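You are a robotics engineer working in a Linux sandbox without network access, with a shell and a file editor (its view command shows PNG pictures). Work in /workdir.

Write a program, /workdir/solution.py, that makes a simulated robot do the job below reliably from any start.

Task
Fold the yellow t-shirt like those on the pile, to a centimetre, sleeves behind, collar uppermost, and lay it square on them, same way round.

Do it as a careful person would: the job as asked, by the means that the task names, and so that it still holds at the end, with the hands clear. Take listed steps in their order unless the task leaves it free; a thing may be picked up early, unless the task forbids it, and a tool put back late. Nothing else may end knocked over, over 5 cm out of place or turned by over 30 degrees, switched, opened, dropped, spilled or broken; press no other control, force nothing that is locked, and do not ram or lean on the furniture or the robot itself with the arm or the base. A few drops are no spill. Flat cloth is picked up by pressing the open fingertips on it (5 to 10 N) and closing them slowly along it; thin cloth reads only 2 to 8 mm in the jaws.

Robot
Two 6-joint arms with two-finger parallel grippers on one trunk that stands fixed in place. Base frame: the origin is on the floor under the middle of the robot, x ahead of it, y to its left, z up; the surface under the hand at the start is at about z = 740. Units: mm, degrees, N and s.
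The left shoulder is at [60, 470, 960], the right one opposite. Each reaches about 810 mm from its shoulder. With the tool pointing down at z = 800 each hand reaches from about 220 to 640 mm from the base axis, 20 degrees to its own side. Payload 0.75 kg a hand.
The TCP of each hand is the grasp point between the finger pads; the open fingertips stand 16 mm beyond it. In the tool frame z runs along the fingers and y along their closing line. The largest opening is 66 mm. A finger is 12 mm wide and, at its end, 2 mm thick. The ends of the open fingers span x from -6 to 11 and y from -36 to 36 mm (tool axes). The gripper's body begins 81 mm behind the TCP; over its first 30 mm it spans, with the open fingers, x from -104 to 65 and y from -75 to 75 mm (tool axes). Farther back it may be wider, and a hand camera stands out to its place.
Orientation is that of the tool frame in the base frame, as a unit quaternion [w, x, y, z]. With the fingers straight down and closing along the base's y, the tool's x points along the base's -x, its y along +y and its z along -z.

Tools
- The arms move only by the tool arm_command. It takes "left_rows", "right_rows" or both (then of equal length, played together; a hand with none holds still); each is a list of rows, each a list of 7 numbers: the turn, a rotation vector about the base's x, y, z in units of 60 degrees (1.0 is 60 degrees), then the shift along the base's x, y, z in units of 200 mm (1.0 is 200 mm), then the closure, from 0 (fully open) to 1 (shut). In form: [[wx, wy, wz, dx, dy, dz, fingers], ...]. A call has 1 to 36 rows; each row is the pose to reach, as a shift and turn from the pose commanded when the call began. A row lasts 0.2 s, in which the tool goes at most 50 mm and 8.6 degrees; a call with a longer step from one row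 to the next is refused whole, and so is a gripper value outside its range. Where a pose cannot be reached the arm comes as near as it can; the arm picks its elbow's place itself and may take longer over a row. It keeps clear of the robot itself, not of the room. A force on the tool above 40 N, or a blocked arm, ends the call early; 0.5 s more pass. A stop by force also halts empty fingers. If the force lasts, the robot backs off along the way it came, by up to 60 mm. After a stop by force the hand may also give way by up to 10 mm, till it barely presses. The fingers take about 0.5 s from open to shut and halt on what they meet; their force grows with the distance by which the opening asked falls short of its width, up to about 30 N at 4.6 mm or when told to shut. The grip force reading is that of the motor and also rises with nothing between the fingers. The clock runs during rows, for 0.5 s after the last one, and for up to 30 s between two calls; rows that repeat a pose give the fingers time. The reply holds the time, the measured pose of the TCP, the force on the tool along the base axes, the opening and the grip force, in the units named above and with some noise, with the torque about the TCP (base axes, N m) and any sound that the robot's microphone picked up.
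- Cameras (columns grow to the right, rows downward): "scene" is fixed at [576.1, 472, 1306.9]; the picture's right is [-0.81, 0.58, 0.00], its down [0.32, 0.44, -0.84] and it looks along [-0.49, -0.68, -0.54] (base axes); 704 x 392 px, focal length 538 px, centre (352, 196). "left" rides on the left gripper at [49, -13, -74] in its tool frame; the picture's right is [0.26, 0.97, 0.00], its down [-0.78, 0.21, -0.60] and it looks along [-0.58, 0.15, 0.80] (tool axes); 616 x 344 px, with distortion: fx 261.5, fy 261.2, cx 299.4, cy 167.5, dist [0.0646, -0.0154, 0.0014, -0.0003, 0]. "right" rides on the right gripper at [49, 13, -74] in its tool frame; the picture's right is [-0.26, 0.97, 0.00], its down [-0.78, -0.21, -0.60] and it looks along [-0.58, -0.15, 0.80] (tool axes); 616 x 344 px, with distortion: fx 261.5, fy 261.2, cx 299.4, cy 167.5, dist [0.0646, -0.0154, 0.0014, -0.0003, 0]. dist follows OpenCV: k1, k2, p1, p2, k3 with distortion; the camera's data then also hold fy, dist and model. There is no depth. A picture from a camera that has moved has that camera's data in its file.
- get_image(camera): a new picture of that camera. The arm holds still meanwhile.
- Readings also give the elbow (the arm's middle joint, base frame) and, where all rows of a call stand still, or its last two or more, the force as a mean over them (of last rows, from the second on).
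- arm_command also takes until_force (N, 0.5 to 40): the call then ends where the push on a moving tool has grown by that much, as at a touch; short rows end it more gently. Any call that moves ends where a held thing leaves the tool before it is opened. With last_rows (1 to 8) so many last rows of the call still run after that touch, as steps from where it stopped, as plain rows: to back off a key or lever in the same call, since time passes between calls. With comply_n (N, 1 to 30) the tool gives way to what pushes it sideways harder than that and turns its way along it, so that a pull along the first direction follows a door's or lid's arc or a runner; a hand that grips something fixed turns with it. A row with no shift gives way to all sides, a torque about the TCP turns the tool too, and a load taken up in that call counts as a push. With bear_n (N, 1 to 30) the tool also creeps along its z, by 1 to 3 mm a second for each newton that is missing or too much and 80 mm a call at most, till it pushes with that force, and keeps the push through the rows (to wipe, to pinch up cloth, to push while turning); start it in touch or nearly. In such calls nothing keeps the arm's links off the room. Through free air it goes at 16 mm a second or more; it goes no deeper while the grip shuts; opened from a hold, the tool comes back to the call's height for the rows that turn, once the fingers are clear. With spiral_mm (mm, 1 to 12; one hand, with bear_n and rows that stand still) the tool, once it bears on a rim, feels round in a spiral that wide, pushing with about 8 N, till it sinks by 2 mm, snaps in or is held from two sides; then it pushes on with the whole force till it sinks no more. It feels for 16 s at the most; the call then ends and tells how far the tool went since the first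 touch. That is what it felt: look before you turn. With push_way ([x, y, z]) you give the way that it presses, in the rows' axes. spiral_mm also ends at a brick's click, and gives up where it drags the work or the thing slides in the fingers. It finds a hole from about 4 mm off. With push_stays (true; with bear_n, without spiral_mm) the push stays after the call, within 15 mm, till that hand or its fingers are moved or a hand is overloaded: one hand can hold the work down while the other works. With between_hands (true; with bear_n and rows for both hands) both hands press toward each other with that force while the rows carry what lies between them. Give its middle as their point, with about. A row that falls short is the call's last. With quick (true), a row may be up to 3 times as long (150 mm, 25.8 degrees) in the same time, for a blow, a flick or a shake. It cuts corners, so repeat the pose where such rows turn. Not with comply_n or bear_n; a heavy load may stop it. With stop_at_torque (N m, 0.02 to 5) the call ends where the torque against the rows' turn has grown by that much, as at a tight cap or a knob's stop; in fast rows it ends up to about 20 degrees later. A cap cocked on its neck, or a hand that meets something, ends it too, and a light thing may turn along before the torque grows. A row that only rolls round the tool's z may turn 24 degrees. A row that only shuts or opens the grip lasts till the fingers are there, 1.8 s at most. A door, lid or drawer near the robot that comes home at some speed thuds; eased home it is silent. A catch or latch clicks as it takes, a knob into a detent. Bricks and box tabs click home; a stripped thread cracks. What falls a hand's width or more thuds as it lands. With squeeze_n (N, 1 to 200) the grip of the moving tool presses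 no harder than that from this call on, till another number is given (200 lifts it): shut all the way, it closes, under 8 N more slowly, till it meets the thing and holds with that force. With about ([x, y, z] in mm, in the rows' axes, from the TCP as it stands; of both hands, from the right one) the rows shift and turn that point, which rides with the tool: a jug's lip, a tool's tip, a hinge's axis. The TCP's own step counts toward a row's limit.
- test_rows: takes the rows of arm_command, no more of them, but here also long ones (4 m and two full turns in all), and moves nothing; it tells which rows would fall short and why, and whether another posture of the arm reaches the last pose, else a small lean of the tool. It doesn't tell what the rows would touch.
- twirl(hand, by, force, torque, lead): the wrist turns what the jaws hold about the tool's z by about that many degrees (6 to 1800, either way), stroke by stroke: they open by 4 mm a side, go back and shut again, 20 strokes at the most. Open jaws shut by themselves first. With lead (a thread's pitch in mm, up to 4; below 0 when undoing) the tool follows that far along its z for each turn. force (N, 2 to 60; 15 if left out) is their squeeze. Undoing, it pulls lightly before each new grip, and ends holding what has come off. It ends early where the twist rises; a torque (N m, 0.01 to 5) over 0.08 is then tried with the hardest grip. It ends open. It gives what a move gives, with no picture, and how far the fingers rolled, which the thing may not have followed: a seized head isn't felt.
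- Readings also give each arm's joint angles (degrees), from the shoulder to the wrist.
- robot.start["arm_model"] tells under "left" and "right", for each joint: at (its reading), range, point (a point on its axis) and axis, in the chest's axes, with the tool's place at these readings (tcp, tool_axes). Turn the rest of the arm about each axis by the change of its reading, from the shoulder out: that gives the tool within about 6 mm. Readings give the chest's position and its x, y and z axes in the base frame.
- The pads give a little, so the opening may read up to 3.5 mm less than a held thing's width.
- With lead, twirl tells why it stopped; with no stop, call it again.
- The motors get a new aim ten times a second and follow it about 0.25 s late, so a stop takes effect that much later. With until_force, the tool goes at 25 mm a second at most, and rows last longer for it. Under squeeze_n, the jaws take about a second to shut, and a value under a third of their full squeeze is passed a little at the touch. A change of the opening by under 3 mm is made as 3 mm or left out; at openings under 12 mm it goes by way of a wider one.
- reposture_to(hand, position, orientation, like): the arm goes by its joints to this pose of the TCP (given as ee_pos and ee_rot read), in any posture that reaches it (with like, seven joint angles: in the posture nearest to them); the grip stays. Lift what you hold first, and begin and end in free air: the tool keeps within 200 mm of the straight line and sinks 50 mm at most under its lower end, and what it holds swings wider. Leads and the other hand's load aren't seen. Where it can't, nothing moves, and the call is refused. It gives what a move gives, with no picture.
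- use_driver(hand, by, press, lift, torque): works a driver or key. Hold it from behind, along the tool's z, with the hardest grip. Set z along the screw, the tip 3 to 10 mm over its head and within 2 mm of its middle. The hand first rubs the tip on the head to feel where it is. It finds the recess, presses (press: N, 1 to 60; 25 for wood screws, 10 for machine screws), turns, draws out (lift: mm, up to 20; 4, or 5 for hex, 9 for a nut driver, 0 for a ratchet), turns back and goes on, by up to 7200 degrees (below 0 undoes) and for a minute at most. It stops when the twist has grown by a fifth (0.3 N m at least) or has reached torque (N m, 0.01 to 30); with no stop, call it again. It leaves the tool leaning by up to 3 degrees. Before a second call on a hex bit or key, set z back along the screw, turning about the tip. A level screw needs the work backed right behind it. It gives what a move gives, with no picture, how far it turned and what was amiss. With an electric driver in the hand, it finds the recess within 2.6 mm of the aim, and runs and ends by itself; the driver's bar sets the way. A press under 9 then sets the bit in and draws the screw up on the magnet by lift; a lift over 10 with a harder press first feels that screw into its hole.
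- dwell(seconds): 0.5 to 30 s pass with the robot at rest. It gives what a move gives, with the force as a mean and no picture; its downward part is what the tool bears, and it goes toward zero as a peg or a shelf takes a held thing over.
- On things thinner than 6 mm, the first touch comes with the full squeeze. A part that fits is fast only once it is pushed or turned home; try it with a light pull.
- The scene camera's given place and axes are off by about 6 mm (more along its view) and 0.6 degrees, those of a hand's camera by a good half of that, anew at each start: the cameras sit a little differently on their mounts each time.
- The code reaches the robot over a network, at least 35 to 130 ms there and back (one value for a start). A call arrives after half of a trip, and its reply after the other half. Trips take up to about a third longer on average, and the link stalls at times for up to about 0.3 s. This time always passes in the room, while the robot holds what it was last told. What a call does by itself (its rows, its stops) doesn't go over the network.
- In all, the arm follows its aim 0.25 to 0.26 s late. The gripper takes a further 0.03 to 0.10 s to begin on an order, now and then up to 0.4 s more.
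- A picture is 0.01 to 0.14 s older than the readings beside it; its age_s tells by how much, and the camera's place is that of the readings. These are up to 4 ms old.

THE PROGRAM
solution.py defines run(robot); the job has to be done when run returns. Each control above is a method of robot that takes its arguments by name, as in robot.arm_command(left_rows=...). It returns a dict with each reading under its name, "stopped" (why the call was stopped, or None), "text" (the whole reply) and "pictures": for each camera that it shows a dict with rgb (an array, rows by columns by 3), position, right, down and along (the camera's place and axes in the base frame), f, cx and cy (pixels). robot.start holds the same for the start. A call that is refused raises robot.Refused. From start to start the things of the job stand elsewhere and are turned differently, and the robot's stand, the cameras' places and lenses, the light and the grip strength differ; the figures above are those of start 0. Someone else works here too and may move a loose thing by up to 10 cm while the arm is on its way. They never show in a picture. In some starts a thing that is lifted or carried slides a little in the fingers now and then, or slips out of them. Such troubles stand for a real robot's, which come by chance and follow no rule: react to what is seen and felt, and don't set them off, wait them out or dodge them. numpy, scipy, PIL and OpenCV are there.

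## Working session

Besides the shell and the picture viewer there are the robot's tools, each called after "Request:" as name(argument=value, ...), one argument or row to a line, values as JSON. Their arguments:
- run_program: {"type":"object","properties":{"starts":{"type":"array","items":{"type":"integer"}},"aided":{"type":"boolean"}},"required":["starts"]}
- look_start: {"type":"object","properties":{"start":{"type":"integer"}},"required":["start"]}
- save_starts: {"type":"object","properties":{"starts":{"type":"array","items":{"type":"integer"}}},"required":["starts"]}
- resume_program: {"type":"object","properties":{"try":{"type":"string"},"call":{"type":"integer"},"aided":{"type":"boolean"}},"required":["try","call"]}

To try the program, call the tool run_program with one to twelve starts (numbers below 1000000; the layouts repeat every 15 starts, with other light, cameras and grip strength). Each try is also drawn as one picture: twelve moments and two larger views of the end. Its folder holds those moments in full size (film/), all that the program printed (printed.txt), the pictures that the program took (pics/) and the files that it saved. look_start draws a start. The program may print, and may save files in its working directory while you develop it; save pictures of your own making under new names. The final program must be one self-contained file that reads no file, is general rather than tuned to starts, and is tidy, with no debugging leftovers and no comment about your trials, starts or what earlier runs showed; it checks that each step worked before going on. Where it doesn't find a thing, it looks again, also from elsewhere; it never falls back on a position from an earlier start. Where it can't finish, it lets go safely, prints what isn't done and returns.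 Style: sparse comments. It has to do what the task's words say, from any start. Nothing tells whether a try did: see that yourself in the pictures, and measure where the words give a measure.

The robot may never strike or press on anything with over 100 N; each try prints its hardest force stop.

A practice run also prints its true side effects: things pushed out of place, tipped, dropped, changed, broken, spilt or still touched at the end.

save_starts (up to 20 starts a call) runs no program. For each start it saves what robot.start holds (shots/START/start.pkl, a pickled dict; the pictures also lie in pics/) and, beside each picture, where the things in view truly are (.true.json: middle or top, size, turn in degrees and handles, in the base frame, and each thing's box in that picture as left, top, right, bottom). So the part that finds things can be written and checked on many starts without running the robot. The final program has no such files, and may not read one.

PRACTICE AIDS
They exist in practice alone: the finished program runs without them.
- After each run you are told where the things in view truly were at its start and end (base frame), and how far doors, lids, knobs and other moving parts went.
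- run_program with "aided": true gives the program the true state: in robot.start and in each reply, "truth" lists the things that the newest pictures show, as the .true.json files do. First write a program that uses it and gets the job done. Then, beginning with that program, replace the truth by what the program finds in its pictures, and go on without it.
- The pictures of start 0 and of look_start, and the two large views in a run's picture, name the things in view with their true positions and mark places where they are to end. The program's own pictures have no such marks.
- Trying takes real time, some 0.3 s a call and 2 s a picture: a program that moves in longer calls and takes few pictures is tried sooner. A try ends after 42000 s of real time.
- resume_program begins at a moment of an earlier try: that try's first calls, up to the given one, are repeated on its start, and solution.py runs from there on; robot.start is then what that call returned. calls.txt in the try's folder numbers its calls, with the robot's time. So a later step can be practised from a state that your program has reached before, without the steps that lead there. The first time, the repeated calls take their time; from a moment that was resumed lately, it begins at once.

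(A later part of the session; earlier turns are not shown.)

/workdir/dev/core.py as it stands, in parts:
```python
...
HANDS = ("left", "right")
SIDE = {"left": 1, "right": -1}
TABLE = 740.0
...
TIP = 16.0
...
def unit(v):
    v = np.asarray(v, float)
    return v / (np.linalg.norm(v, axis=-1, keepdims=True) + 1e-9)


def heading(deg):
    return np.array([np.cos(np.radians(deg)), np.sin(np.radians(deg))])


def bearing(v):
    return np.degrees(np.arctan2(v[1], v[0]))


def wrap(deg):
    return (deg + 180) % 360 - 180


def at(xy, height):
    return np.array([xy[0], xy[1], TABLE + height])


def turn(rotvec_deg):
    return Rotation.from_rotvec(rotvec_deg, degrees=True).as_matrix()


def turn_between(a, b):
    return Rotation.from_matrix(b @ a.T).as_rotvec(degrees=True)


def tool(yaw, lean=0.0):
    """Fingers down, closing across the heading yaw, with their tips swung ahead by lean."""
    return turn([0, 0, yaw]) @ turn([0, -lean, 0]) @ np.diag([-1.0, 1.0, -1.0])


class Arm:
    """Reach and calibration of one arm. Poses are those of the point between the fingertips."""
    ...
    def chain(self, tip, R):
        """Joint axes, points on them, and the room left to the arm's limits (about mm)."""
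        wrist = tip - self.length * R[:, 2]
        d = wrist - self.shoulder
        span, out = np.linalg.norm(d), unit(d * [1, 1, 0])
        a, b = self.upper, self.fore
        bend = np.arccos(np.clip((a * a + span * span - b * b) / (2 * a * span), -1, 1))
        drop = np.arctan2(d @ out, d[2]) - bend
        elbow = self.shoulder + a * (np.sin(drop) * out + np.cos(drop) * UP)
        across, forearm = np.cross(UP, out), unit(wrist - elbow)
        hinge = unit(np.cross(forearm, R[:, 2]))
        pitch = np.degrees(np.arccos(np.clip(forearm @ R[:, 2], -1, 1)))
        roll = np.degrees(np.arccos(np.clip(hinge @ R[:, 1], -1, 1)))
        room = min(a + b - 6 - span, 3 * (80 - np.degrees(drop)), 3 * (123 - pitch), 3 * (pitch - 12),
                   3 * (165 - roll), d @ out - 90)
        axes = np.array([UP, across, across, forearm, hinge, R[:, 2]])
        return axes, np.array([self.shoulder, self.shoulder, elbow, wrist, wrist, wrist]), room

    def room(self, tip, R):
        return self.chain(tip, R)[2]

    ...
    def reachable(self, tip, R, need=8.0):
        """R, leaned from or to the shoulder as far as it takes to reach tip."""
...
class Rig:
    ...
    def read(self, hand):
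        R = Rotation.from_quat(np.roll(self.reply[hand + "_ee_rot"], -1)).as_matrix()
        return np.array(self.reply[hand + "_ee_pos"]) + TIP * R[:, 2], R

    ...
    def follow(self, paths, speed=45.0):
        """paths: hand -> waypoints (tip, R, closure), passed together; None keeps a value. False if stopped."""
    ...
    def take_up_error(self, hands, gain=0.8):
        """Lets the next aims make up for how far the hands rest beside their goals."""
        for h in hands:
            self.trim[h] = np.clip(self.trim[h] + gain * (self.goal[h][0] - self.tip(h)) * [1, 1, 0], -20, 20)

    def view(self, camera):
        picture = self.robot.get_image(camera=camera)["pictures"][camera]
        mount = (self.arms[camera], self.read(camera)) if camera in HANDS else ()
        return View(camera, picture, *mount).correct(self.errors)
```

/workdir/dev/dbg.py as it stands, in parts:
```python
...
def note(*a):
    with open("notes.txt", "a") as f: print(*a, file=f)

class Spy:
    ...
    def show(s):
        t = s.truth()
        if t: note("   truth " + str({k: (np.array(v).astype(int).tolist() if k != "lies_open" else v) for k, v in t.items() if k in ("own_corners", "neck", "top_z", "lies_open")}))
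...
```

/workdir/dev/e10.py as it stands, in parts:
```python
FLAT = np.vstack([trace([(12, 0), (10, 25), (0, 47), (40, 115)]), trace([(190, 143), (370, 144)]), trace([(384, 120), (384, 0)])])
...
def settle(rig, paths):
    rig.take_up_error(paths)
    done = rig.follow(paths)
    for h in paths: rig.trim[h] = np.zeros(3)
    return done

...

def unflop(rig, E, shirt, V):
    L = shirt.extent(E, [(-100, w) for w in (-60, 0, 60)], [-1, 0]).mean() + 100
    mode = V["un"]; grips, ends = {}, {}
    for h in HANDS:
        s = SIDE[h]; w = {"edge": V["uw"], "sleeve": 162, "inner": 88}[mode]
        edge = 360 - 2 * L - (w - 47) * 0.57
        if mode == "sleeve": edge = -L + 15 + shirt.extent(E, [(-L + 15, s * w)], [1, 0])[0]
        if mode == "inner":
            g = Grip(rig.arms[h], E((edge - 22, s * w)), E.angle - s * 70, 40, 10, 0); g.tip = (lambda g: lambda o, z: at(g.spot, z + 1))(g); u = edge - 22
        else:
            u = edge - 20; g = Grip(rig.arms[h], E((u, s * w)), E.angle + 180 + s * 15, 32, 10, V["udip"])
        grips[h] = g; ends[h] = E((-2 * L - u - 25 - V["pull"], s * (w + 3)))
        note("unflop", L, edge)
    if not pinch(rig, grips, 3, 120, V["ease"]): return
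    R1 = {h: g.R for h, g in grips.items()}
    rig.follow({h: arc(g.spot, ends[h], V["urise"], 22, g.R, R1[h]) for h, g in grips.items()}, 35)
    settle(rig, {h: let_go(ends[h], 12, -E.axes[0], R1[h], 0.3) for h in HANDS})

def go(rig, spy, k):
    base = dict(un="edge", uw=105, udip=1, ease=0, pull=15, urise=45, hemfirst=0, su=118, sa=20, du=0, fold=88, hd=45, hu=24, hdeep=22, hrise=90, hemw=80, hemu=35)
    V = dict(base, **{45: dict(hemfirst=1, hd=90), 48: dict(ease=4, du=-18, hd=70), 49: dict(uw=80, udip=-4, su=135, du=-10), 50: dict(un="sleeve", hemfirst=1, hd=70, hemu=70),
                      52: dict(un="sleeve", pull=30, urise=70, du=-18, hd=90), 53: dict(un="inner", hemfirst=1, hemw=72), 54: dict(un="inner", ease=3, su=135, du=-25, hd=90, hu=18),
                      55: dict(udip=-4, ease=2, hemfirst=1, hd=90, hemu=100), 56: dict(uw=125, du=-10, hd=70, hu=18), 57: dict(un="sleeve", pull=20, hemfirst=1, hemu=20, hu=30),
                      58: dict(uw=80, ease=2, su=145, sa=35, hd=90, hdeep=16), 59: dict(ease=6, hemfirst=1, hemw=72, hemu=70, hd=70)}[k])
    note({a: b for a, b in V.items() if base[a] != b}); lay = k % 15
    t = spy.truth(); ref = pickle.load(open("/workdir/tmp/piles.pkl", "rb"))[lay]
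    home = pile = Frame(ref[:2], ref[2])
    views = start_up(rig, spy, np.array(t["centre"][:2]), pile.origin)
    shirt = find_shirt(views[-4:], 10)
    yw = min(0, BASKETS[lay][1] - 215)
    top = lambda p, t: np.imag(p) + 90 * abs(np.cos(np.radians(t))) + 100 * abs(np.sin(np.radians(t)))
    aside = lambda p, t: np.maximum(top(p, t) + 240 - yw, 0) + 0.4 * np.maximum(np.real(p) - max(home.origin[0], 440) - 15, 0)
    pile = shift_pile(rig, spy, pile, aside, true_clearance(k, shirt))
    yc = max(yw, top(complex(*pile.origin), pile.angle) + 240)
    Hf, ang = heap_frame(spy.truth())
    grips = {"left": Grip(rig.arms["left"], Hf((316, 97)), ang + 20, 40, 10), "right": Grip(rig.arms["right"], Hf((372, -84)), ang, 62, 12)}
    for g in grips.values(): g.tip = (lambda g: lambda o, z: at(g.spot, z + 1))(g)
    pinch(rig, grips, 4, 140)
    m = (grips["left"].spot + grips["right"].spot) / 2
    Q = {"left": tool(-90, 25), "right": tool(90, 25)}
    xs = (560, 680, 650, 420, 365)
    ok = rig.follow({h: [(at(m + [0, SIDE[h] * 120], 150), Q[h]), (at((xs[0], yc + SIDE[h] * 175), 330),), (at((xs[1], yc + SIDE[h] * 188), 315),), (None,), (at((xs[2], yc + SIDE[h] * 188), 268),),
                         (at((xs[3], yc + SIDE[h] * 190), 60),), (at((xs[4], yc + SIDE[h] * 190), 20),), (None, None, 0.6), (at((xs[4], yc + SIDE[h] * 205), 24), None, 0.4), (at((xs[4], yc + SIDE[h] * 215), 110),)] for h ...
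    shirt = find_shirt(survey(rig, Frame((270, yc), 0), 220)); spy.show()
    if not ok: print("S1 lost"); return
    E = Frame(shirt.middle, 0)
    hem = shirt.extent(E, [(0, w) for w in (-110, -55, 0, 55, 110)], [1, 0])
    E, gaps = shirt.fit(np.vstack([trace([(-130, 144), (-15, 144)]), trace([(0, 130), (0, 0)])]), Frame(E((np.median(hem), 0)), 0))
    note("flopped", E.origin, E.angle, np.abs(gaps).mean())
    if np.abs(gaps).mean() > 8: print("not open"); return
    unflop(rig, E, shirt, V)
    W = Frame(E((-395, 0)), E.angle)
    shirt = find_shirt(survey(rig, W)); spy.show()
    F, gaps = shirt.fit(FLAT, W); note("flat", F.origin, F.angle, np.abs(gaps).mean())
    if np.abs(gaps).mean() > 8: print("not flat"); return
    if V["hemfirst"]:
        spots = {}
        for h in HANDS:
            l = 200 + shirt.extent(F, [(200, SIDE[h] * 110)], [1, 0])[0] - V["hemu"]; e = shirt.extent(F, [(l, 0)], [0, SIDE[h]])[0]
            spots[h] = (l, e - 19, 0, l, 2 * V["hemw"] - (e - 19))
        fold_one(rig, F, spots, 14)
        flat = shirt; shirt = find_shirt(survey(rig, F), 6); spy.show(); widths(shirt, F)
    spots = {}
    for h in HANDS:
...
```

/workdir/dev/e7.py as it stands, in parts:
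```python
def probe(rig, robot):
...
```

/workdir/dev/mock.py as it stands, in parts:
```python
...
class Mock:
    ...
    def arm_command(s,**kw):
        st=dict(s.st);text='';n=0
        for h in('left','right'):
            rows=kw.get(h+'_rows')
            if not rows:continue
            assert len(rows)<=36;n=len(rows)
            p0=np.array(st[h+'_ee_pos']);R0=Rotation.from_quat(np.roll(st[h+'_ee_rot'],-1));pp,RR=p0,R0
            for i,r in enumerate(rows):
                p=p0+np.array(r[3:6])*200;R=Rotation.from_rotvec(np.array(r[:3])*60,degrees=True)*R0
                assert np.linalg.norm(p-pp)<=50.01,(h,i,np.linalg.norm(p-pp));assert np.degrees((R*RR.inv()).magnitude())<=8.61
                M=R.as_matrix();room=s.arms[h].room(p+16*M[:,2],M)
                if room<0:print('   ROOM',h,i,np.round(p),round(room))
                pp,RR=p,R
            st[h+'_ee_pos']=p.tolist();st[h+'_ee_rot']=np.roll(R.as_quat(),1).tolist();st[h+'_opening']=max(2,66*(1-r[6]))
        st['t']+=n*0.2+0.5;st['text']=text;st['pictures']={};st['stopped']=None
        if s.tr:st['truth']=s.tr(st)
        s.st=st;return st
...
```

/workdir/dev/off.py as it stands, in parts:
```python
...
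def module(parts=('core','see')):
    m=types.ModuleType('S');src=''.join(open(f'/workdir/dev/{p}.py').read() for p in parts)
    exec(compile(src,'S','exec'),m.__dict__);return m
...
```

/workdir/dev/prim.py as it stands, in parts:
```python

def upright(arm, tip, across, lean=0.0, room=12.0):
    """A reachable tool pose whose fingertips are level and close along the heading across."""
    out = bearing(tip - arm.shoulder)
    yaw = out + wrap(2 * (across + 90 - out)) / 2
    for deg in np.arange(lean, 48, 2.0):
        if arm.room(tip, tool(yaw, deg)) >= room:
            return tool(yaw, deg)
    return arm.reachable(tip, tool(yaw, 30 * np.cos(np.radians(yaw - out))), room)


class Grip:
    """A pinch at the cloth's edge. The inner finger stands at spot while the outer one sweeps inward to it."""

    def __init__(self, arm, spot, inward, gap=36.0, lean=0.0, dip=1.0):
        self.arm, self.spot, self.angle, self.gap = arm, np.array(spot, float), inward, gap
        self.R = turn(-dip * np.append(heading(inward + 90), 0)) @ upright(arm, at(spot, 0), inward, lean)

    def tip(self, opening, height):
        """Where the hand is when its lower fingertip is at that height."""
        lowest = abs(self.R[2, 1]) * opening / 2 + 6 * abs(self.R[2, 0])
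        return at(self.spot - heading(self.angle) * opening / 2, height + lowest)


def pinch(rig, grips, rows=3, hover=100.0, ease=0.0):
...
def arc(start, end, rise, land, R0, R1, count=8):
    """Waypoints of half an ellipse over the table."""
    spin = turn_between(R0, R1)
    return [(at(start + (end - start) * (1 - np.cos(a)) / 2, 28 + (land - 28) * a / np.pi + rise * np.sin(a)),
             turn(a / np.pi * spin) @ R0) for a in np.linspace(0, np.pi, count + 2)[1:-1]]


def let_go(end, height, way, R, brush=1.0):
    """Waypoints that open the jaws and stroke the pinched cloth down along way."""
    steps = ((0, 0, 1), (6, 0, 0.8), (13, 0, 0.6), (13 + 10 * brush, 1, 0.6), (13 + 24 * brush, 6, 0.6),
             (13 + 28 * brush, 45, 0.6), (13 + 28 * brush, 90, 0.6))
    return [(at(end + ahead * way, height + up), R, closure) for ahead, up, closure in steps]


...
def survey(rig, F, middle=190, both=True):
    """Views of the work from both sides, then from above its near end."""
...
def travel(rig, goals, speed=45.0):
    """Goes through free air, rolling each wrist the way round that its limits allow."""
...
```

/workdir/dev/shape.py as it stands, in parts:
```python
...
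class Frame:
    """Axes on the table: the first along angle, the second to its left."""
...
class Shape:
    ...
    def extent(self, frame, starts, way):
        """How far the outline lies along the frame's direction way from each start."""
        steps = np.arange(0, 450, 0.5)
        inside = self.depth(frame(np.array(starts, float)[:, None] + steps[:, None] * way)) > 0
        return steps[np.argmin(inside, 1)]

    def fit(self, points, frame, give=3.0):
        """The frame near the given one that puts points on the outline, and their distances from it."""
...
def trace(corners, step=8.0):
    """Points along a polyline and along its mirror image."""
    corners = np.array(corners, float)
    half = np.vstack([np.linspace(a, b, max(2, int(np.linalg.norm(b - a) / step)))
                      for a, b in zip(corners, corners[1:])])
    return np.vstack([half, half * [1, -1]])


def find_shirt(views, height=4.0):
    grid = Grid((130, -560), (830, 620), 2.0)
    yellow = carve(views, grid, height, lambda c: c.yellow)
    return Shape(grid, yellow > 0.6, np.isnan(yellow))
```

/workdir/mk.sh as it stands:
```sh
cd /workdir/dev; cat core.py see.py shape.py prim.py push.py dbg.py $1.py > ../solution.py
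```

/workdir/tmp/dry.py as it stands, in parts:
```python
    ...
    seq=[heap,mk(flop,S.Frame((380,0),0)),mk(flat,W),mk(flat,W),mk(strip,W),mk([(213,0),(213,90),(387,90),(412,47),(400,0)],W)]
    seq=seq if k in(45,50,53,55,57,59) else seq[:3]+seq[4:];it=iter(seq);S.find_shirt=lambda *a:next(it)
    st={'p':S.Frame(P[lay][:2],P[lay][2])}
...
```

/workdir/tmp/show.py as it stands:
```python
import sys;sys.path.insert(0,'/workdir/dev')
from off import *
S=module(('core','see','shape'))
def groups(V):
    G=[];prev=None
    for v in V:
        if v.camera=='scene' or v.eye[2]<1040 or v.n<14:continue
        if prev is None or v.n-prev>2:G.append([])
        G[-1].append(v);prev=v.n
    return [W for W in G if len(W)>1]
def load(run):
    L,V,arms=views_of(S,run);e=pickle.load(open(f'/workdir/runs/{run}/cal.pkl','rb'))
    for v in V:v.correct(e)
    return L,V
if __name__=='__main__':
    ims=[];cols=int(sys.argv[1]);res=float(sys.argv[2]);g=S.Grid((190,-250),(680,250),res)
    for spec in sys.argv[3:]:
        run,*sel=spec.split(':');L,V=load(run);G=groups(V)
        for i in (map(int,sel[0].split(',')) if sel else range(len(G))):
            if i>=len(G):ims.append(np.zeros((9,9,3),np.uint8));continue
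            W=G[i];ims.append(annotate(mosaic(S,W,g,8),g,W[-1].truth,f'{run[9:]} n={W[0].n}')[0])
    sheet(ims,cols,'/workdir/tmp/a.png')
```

View /workdir/tmp/a.png

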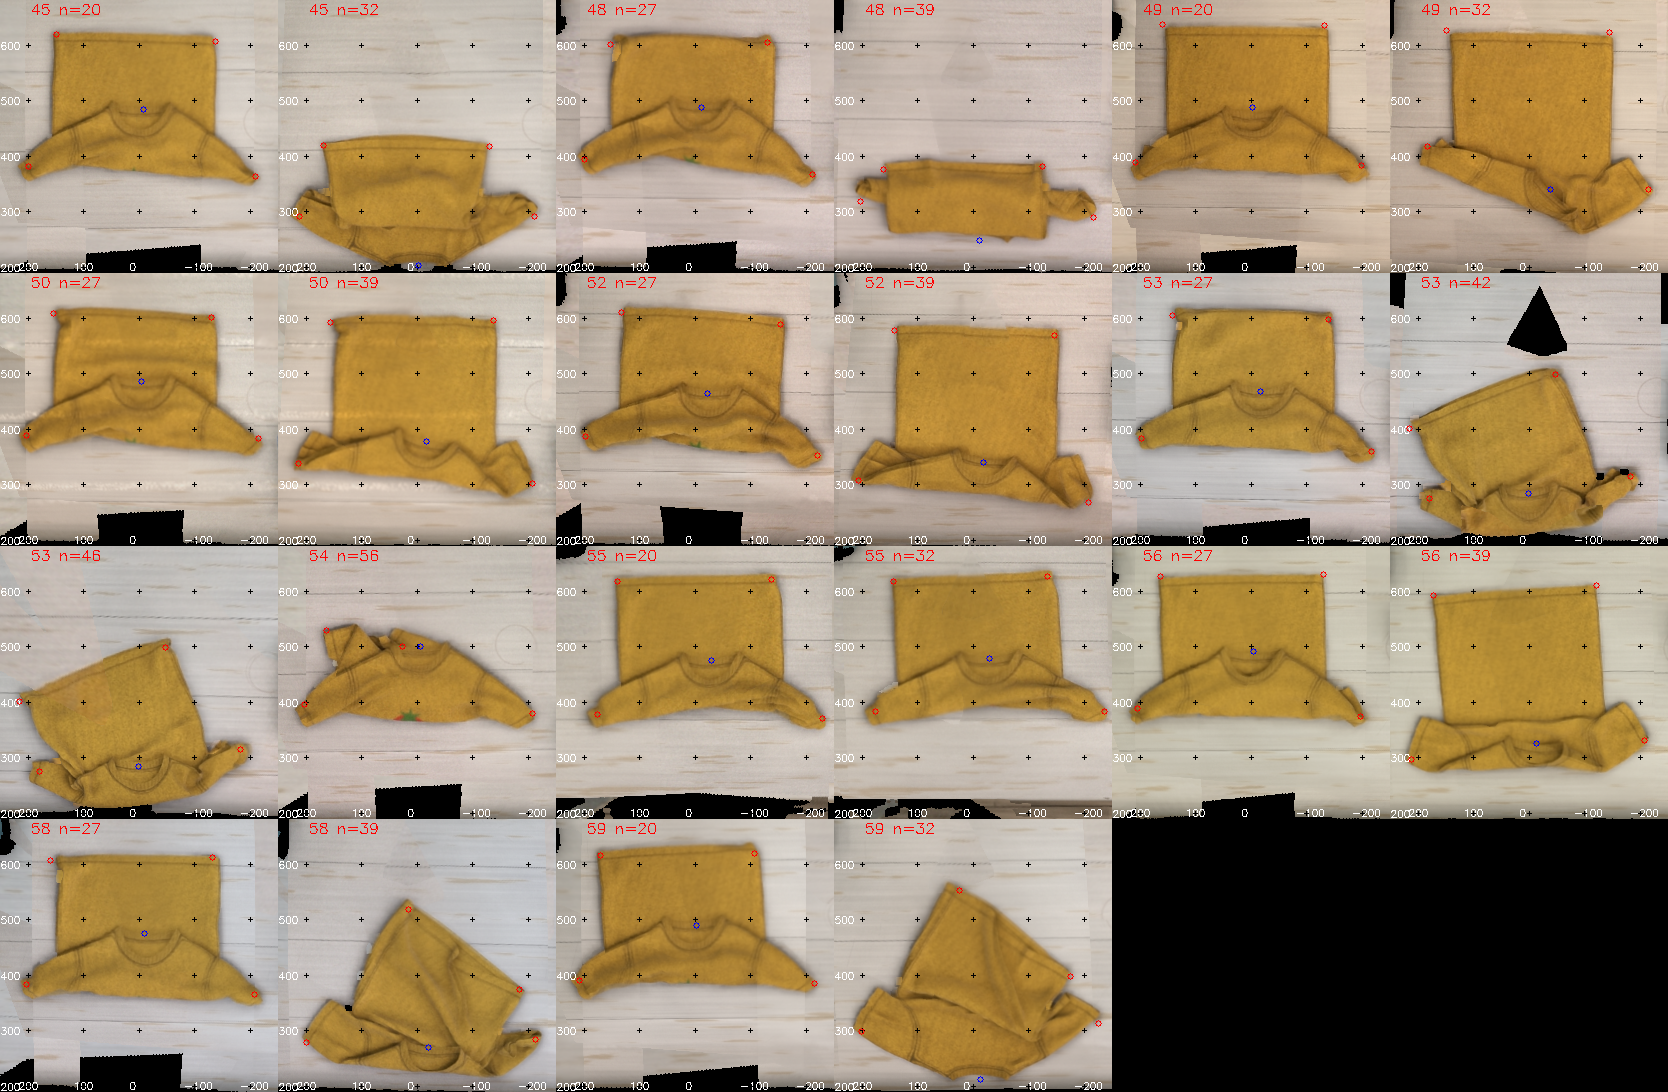

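```bash
cd /workdir; python3 tmp/show.py 6 1.8 015_start{30,31,33,35,37,39,40,43,44}:0,1
```

```text
(no output)
```

View /workdir/tmp/a.png

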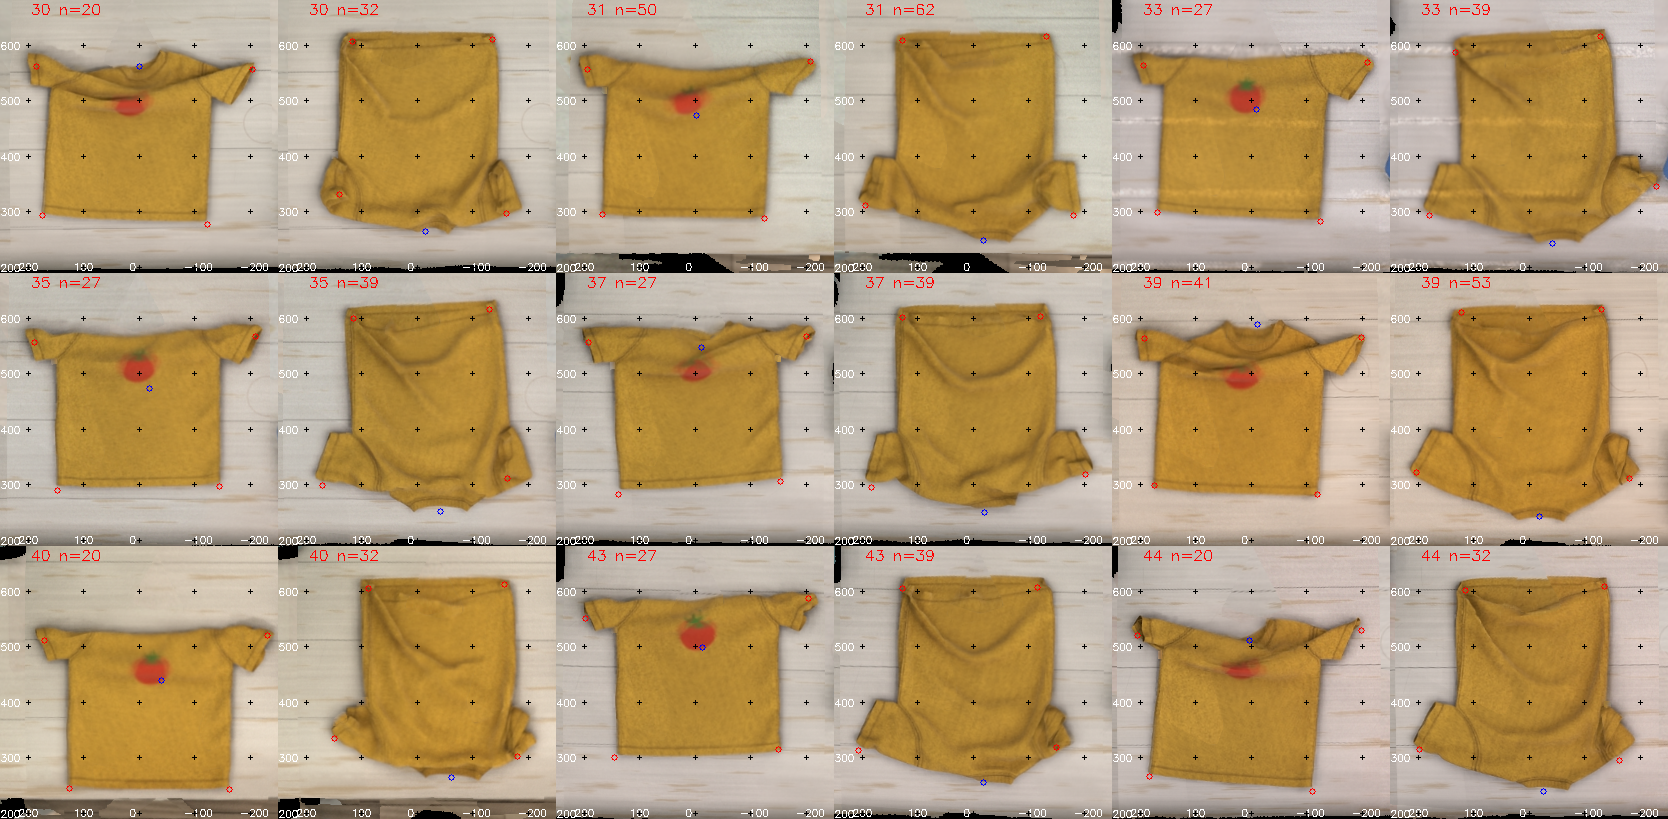

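```bash
cd /workdir; cat > dev/e11.py <<'E'

def go(rig, spy, k):
    out = []
    travel(rig, {"right": (at((330, -480), 300), tool(0))})
    h = "left"
    for y in (100, -150):
      for yaw in (-160, -135, -110, -90, -65, -45, -20, 0, 25, 50):
        for lean in (-15, 0, 12, 25, 40):
          for z in (-4, 75):
            R = tool(yaw, lean); tip0, R0 = rig.told[h]
            xs = np.arange(330, 150, -6.)
            if rig.arms[h].room(at((260, y), z), R) < 5: continue
            pre = [(at((380, y), 150), tool((yaw - 30) / 2, lean))]
            poses = pre + [(at((x, y), z), R) for x in xs]
            rows = [[*map(float, turn_between(R0, Q) / 60), *map(float, (tip - tip0 - TIP * (Q - R0)[:, 2]) / 200), 0.4] for tip, Q in poses]
            try: t = spy.r.test_rows(left_rows=rows)["text"]
            except spy.Refused as e: t = "REFUSED " + str(e)
            out.append((y, yaw, lean, z, t))
    pickle.dump(out, open("probe.pkl", "wb")); print(len(out), out[0][-1][:600])
E
sh mk.sh e11
```

```text
(no output)
```

Request:
run_program(
  starts=[0],
  aided=true,
)

```text
start 0: the program ran to its end; ended at 16 s after 112 calls; force stops 0; side effects: none; picture: runs/017_start0/film.png
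truly, at the start (base frame, mm): small yellow t-shirt middle [336.0, 7.0, 763.0], its own corners (two of the hem, then the upper outer ends) [[245.0, 19.0, 742.0], [291.0, -60.0, 755.0], [357.0, -94.0, 751.0], [338.0, 115.0, 741.0]], the middle of its top edge [425.0, -61.0, 754.0], 24% lying open; folded small t-shirt middle [333.0, -369.0, 791.0], turned -93.0 degrees; folded small t-shirt middle [335.0, -364.0, 770.0], turned -92.0 degrees; folded small t-shirt middle [328.0, -370.0, 750.0], turned -94.0 degrees
truly, at the end (base frame, mm): small yellow t-shirt middle [336.0, 7.0, 763.0], its own corners (two of the hem, then the upper outer ends) [[245.0, 19.0, 742.0], [291.0, -60.0, 755.0], [357.0, -94.0, 751.0], [338.0, 115.0, 741.0]], the middle of its top edge [425.0, -61.0, 754.0], 24% lying open; folded small t-shirt middle [333.0, -369.0, 791.0], turned -93.0 degrees; folded small t-shirt middle [335.0, -364.0, 770.0], turned -92.0 degrees; folded small t-shirt middle [328.0, -370.0, 750.0], turned -94.0 degrees
111 left hand would fall short: row 6, 7, 8, 9, 10, 11, 12, 13, 14, 15, 16, 17, 18, 19, 20, 21, 22, 23, 24, 25, 26, 27, 28, 29, 30, 31 (row 6: the arm would meet the robot's body; short by 3.0 mm and 0.0 degrees; no clear posture reaches the last pose from here)
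real time 76
```

```bash
cd /workdir; cat > tmp/t8.py <<'E'
import pickle,re,numpy as np,sys
sys.path.insert(0,'dev');from off import module
S=module(('core','see'));st=pickle.load(open('shots/0/start.pkl','rb'));A=S.Arm('left',st)
for y,yaw,lean,z,t in pickle.load(open('runs/017_start0/probe.pkl','rb')):
    m=re.search(r"\(row (\d+): (.*?);",t)
    if not m: print(y,yaw,lean,z,t[:40]);continue
    x=330-6*(int(m.group(1))-2);R=S.tool(yaw,lean);tip=S.at((x,y),z)
    w=tip-A.length*R[:,2]
    print(y,yaw,lean,z,'x',x,'' if 'body' in m.group(2) else m.group(2)[:20],end=' | ')
E
python3 tmp/t8.py
```

```text
100 -160 -15 -4 x 306  | 100 -160 -15 75 x 198  | 100 -160 0 -4 x 216  | 100 -160 0 75 x 192  | 100 -160 12 -4 x 204  | 100 -160 12 75 x 186  | 100 -160 25 -4 x 186  | 100 -160 25 75 x 186  | 100 -160 40 -4 x 180  | 100 -160 40 75 x 186  | 100 -135 -15 -4 x 276  | 100 -135 -15 75 x 210  | 100 -135 0 -4 x 234  | 100 -135 0 75 x 204  | 100 -135 12 -4 x 222  | 100 -135 12 75 x 204  | 100 -135 25 -4 x 210  | 100 -135 25 75 x 198  | 100 -135 40 -4 x 198  | 100 -135 40 75 x 198  | 100 -110 -15 -4 x 258  | 100 -110 -15 75 x 216  | 100 -110 0 -4 x 246  | 100 -110 0 75 x 210  | 100 -110 12 -4 x 240  | 100 -110 12 75 x 210  | 100 -110 25 -4 x 234  | 100 -110 25 75 x 210  | 100 -110 40 -4 x 222  | 100 -110 40 75 x 210  | 100 -90 -15 -4 x 246  | 100 -90 -15 75 x 210  | 100 -90 0 -4 x 246  | 100 -90 0 75 x 210  | 100 -90 12 -4 x 246  | 100 -90 12 75 x 210  | 100 -90 25 -4 x 246  | 100 -90 25 75 x 216  | 100 -90 40 -4 x 246  | 100 -90 40 75 x 216  | 100 -65 -15 -4 x 234  | 100 -65 -15 75 x 210  | 100 -65 0 -4 x 246  | 100 -65 0 75 x 210  | 100 -65 12 -4 x 252  | 100 -65 12 75 x 216  | 100 -65 25 75 x 216  | 100 -45 -15 -4 x 222  | 100 -45 -15 75 x 204  | 100 -45 0 -4 x 234  | 100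 -45 0 75 x 204  | 100 -45 12 -4 x 246  | 100 -45 12 75 x 210  | 100 -45 25 75 x 216  | 100 -45 40 75 x 222  | 100 -20 -15 -4 x 198  | 100 -20 -15 75 x 192  | 100 -20 0 -4 x 234  | 100 -20 0 75 x 192  | 100 -20 12 -4 x 252  | 100 -20 12 75 x 198  | 100 -20 25 -4 x 270  | 100 -20 25 75 x 204  | 100 -20 40 -4 x 294  | 100 -20 40 75 x 216  | 100 0 -15 -4 x 180  | 100 0 -15 75 x 180  | 100 0 0 -4 x 234  | 100 0 0 75 x 180  | 100 0 12 -4 x 258  | 100 0 12 75 x 186  | 100 0 25 -4 x 270  | 100 0 25 75 x 192  | 100 0 40 -4 x 306  | 100 0 40 75 x 198  | 100 25 -15 -4 x 204  | 100 25 -15 75 x 192  | 100 25 0 -4 x 222  | 100 25 0 75 x 198  | 100 25 12 -4 x 246  | 100 25 12 75 x 204  | 100 25 25 -4 x 258  | 100 25 25 75 x 204  | 100 25 40 -4 x 282  | 100 25 40 75 x 216  | 100 50 -15 -4 x 222  | 100 50 -15 75 x 204  | 100 50 0 -4 x 240  | 100 50 0 75 x 210  | 100 50 12 -4 x 252  | 100 50 12 75 x 210  | 100 50 25 -4 x 270  | 100 50 25 75 x 216  | 100 50 40 -4 x 282  | 100 50 40 75 x 228  | -150 -110 25 -4 x 336 the arm is stretched | -150 -110 25 75 x 336 the arm is stretched | -150 -110 40 -4 x 222  | -150 -110 40 75 x 210  | -150 -90 25 -4 x 336 joint 2 at its end ( | -150 -90 25 75 x 336 joint 2 at its end ( | -150 -90 40 -4 x 246  | -150 -90 40 75 x 216  | -150 -65 25 -4 x 336 the arm is stretched | -150 -65 25 75 x 336 the arm is stretched | -150 -65 40 75 x 228  | -150 -45 25 -4 x 336 the arm is stretched | -150 -45 25 75 x 336 the arm is stretched | -150 -45 40 -4 x 282  | -150 -45 40 75 x 222  | -150 -20 40 75 x 216  | 
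```

```bash
cd /workdir; python3 - <<'E'
p=open('dev/core.py').read()
p=p.replace("""        room = min(a + b - 6 - span, 3 * (80 - np.degrees(drop)), 3 * (123 - pitch), 3 * (pitch - 12),
                   3 * (165 - roll), d @ out - 90)
""","""        trunk = np.interp(tip[2] - TABLE, (45, 75, 120, 200), (240 + 90 * R[0, 2], 212, 205, 120))
        room = min(a + b - 6 - span, 3 * (80 - np.degrees(drop)), 3 * (123 - pitch), 3 * (pitch - 12),
                   3 * (165 - roll), d @ out - 90, tip[0] - trunk)
""")
open('dev/core.py','w').write(p)
p=open('dev/prim.py').read()
a=p.index("def upright");b=p.index("class Grip")
p=p[:a]+'''def upright(arm, tip, across, lean=0.0, room=12.0):
    """A reachable tool pose whose fingertips are level and close along the heading across."""
    out = bearing(tip - arm.shoulder)
    yaw = out + wrap(2 * (across + 90 - out)) / 2
    for deg in sorted(np.arange(-24, 48, 2.0), key=lambda deg: max(deg - lean, 3 * (lean - deg))):
        if arm.room(tip, tool(yaw, deg)) >= room:
            return tool(yaw, deg)
    return arm.reachable(tip, tool(yaw, 30 * np.cos(np.radians(yaw - out))), room)


'''+p[b:]
open('dev/prim.py','w').write(p)
e=open('dev/e10.py').read()
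a=e.index("def unflop");b=e.index("def go(")
e=e[:a]+'''def unflop(rig, E, shirt, V):
    L = shirt.extent(E, [(-100, w) for w in (-60, 0, 60)], [-1, 0]).mean() + 100
    grips, ends = {}, {}
    for h in HANDS:
        s = SIDE[h]; w = 160
        u = -L + 15 + shirt.extent(E, [(-L + 15, s * w)], [1, 0])[0] - V["udeep"]
        grips[h] = Grip(rig.arms[h], E((u, s * w)), E.angle + 180 + s * 15, 32, 10)
        ends[h] = E((-2 * L - u - 25 - V["pull"], s * (w + 6)))
    if not pinch(rig, grips, 3, 120): return
    R1 = {h: g.R for h, g in grips.items()}
    if V["whip"]:
        P = lambda h, du, z: at(E((-L + du, SIDE[h] * 166)), z)
        rig.follow({h: [(P(h, *V["whip"][0]), turn(np.append(E.axes[1], 0) * -V["roll"]) @ R1[h])] for h in HANDS})
        call = {h + "_rows": [[0, 0, 0, *map(float, (P(h, *p) - P(h, *V["whip"][0])) / 200), 1] for p in V["whip"][1:]] for h in HANDS}
        rig.reply = rig.robot.arm_command(quick=True, **call)
        for h in HANDS:
            d = P(h, *V["whip"][-1]) - P(h, *V["whip"][0])
            rig.told[h] = (rig.told[h][0] + d, rig.told[h][1]); rig.goal[h] = (rig.goal[h][0] + d, rig.goal[h][1])
        rig.view("scene")
        rig.follow({h: [(at(ends[h], 20), R1[h])] for h in HANDS})
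    else:
        rig.follow({h: arc(g.spot, ends[h], 45, 22, g.R, R1[h]) for h, g in grips.items()}, 35)
    settle(rig, {h: let_go(ends[h], 12, -E.axes[0], R1[h], 0.3) for h in HANDS})

def stroke(rig, lines, height, angle, dip, closure=1, lean=14):
    R = {}
    for h, (a, b) in lines.items():
        d = bearing(b - a)
        R[h] = turn(np.append(heading(d + 90), 0) * -dip) @ (tool(angle - SIDE[h] * 90, lean) if closure == 1 else tool(angle, lean))
    travel(rig, {h: (at(a - 20 * unit(b - a), 100), R[h], closure) for h, (a, b) in lines.items()})
    rig.follow({h: [(at(a - 20 * unit(b - a), 30),), (at(a + 20 * unit(b - a), 30),)] for h, (a, b) in lines.items()}, 25)
    rig.take_up_error(lines)
    for h in lines: rig.trim[h][2] = np.clip(30 + TABLE - rig.tip(h)[2], -10, 10)
    rig.follow({h: [(at(a - 10 * unit(b - a), 30),), (at(a, height),), (at((a + b) / 2, height),)] for h, (a, b) in lines.items()}, 22)
    rig.follow({h: [(at(b, height),), (at(b + 8 * unit(b - a), 50),), (at(b, 130),)] for h, (a, b) in lines.items()}, 22)
    for h in lines: rig.trim[h] = np.zeros(3)

def anchor(rig, h, xy, angle):
    R = rig.arms[h].reachable(at(xy, 0), tool(angle - SIDE[h] * 70, 28), 14)
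    travel(rig, {h: (at(xy, 110), R, 1)})
    rig.follow({h: [(at(xy, 40),), (at(xy, 10),), (at(xy, -3),), (None,)]})

def comb(rig, E, V):
    mode, z, dip = V["comb"]
    end = lambda w: E((max(-400, (262 - E((0, w))[0])), w))
    if mode == "free":
        stroke(rig, {h: (E((-195, SIDE[h] * 58)), end(SIDE[h] * 62)) for h in HANDS}, z, E.angle, dip, 1, 20)
    elif mode == "mid":
        anchor(rig, "left", E((-35, 0)), E.angle)
        stroke(rig, {"right": (E((-200, 0)), end(0))}, z, E.angle, 0, 0, dip)
        rig.follow({"left": [(at(E((-35, 0)), 40),), (at(E((-35, 40)), 150),)]})
    else:
        for h in HANDS:
            o = HANDS[h == "left"]; s = SIDE[h]
            travel(rig, {h: (at(E((-200, s * 140)), 130), tool(E.angle - s * 90, 14), 1)})
            anchor(rig, o, E((-45, s * 10)), E.angle)
            stroke(rig, {h: (E((-195, s * 50)), end(s * 68))}, z, E.angle, dip)
            rig.follow({o: [(at(E((-45, s * 10)), 40),), (at(E((-45, -s * 100)), 150),)]})

def hem_frame(shirt, a):
    E = Frame(shirt.middle, a)
    hem = shirt.extent(E, [(0, w) for w in (-110, -55, 0, 55, 110)], [1, 0])
    E, gaps = shirt.fit(np.vstack([trace([(-130, 144), (-15, 144)]), trace([(0, 130), (0, 0)])]), Frame(E((np.median(hem), 0)), a))
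    note("hem", E.origin, E.angle, np.abs(gaps).mean())
    return E, np.abs(gaps).mean()

def second(rig, E, shirt, yw, V):
    grips = {}
    for h in HANDS:
        s = SIDE[h]; u = -24
        grips[h] = Grip(rig.arms[h], E((u, s * (shirt.extent(E, [(u, 0)], [0, s])[0] - 20))), E.angle - s * 100, 38, 10)
    pinch(rig, grips, 3, 140)
    w = np.linalg.norm(grips["left"].spot - grips["right"].spot) / 2 + 2
    W = Frame((238, yw), 0); m = (grips["left"].spot + grips["right"].spot) / 2
    Q = {h: tool(-SIDE[h] * 60, 10) for h in HANDS}
    ends = {h: W((368, SIDE[h] * w)) for h in HANDS}
    Rr = {h: upright(rig.arms[h], at(ends[h], 10), W.angle + SIDE[h] * 80) for h in HANDS}
    ok = rig.follow({h: [(at(m + [-80, SIDE[h] * w], 220), Q[h]), (at(W((90, SIDE[h] * w)), 425),), (at(W((-12, SIDE[h] * w)), 425),), (None,), (None,), (at(W((-5, SIDE[h] * w)), 375),),
                         (at(W((305, SIDE[h] * w)), 60), Rr[h]), (at(ends[h], 16),)] for h in HANDS}, 42)
    rig.follow({h: let_go(ends[h], 14, heading(W.angle + SIDE[h] * 80), Rr[h], 0.2) for h in HANDS})
    return W

'''+e[b:]
a=e.index("    base = dict(");b=e.index("    note({a: b")
e=e[:a]+'''    base = dict(udeep=17, whip=None, roll=0, comb=None, pull=20, hemfirst=0, su=118, sa=20, du=0, fold=88, hd=45, hu=24, hdeep=22, hrise=90, hemw=80, hemu=35)
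    V = dict(base, **{60: dict(comb=("two", 2, 10), hemfirst=1, hd=90), 63: dict(comb=("two", 7, 10), du=-18, hd=70), 64: dict(comb=("free", 9, 15), su=135, du=-10), 65: dict(comb=("free", 14, 0), hemfirst=1, hd=70, hemu=70),
                      67: dict(comb=("mid", 3, 0), du=-18, hd=90), 68: dict(comb=("two", 3, -15), hemfirst=1, hemw=72), 69: dict(comb=("free", 6, 25), su=135, du=-25, hd=90, hu=18),
                      70: dict(comb=("mid", 7, -12), hemfirst=1, hd=90, hemu=100), 71: dict(whip=[(60, 40), (50, 150), (-50, 60), (-50, 60)], du=-10, hd=70, hu=18),
                      72: dict(whip=[(90, 120), (-45, 60), (-45, 60)], roll=35, hemfirst=1, hemu=20, hu=30), 73: dict(whip=[(130, 50), (80, 180), (-55, 130), (-10, 50), (-10, 50)], roll=20, su=145, sa=35, hd=90, hdeep=16),
                      74: dict(whip=[(40, 50), (0, 180), (-30, 45), (-30, 45)], roll=35, hemfirst=1, hemw=72, hemu=70, hd=70)}[k])
'''+e[b:]
a=e.index("    E = Frame(shirt.middle, 0)\n    hem =",e.index("def go("));b=e.index('    if V["hemfirst"]:')
e=e[:a]+'''    E, gap = hem_frame(shirt, 0)
    if gap > 8: print("not open"); return
    unflop(rig, E, shirt, V)
    W = Frame(E((-405, 0)), E.angle)
    shirt = find_shirt(survey(rig, W)); spy.show()
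    E, gap = hem_frame(shirt, E.angle)
    if V["comb"]:
        comb(rig, E, V)
        shirt = find_shirt(survey(rig, W)); spy.show()
        E, gap = hem_frame(shirt, E.angle)
    F, gaps = shirt.fit(FLAT, Frame(E((-385, 0)), E.angle)); note("flat", F.origin, F.angle, np.abs(gaps).mean())
    if np.abs(gaps).mean() > 5 or F.origin[0] < 205:
        if gap > 8: print("no hem"); return
        W = second(rig, E, shirt, yw, V)
        shirt = find_shirt(survey(rig, W)); spy.show()
        F, gaps = shirt.fit(FLAT, W); note("flat", F.origin, F.angle, np.abs(gaps).mean())
        if np.abs(gaps).mean() > 8: print("not flat"); return
'''+e[b:]
e=e.replace("xs = (560, 680, 650, 420, 365)","xs = (560, 680, 655, 430, 380)").replace("SIDE[h] * 175), 330),), (at((xs[1], yc + SIDE[h] * 188), 315),)","SIDE[h] * 180), 350),), (at((xs[1], yc + SIDE[h] * 188), 330),)")
open('dev/e12.py','w').write(e)
d=open('tmp/dry.py').read()
d=d.replace("seq=seq if k in(45,50,53,55,57,59) else seq[:3]+seq[4:];it=iter(seq)","seq=seq[:2]+[seq[1]]*(1+(k<71))+seq[2:];seq=seq if k-15 in(45,50,53,55,57,59) else seq[:-3]+seq[-2:];it=iter(seq)")
open('tmp/dry.py','w').write(d)
m=open('dev/mock.py').read()
m=m.replace("<=50.01,","<=(150 if kw.get('quick') else 50.01),")
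open('dev/mock.py','w').write(m)
E
sh mk.sh e12; python3 tmp/dry.py 60 63 64 65 67 68 69 70 71 72 73 74 2>&1 | cut -c1-150 | head -70
```

```text
== 60
real time 3
(333, -369, -3) 172.50000000000006
== 63
 r(406,-362,-16)real time 3
(420, -316, -16) 167.9000000000001
== 64
real time 2
(380, -417, 6) 127.30000000000001
== 65
 r(326,-349,12)real time 3
(326, -330, 13) 167.70000000000007
== 67
 r(444,-348,3)real time 3
(444, -279, 27) 150.80000000000004
== 68
 r(416,-357,-9)real time 4
(436, -234, -9) 193.9
== 69
 l(324,-189,-22) l(303,-212,-19) l(303,-244,-6) r(312,-362,8)real time 4
(341, -170, -16) 172.50000000000003
== 70
real time 3
(504, -377, 2) 157.60000000000002
== 71
 r(482,-380,26)real time 2
(472, -287, 31) 130.10000000000002
== 72
 r(370,-337,2)real time 3
(366, -243, 3) 158.0
== 73
 r(430,-380,-18)real time 3
(457, -324, -31) 133.70000000000002
== 74
real time 3
(353, -411, 0) 137.50000000000003
```

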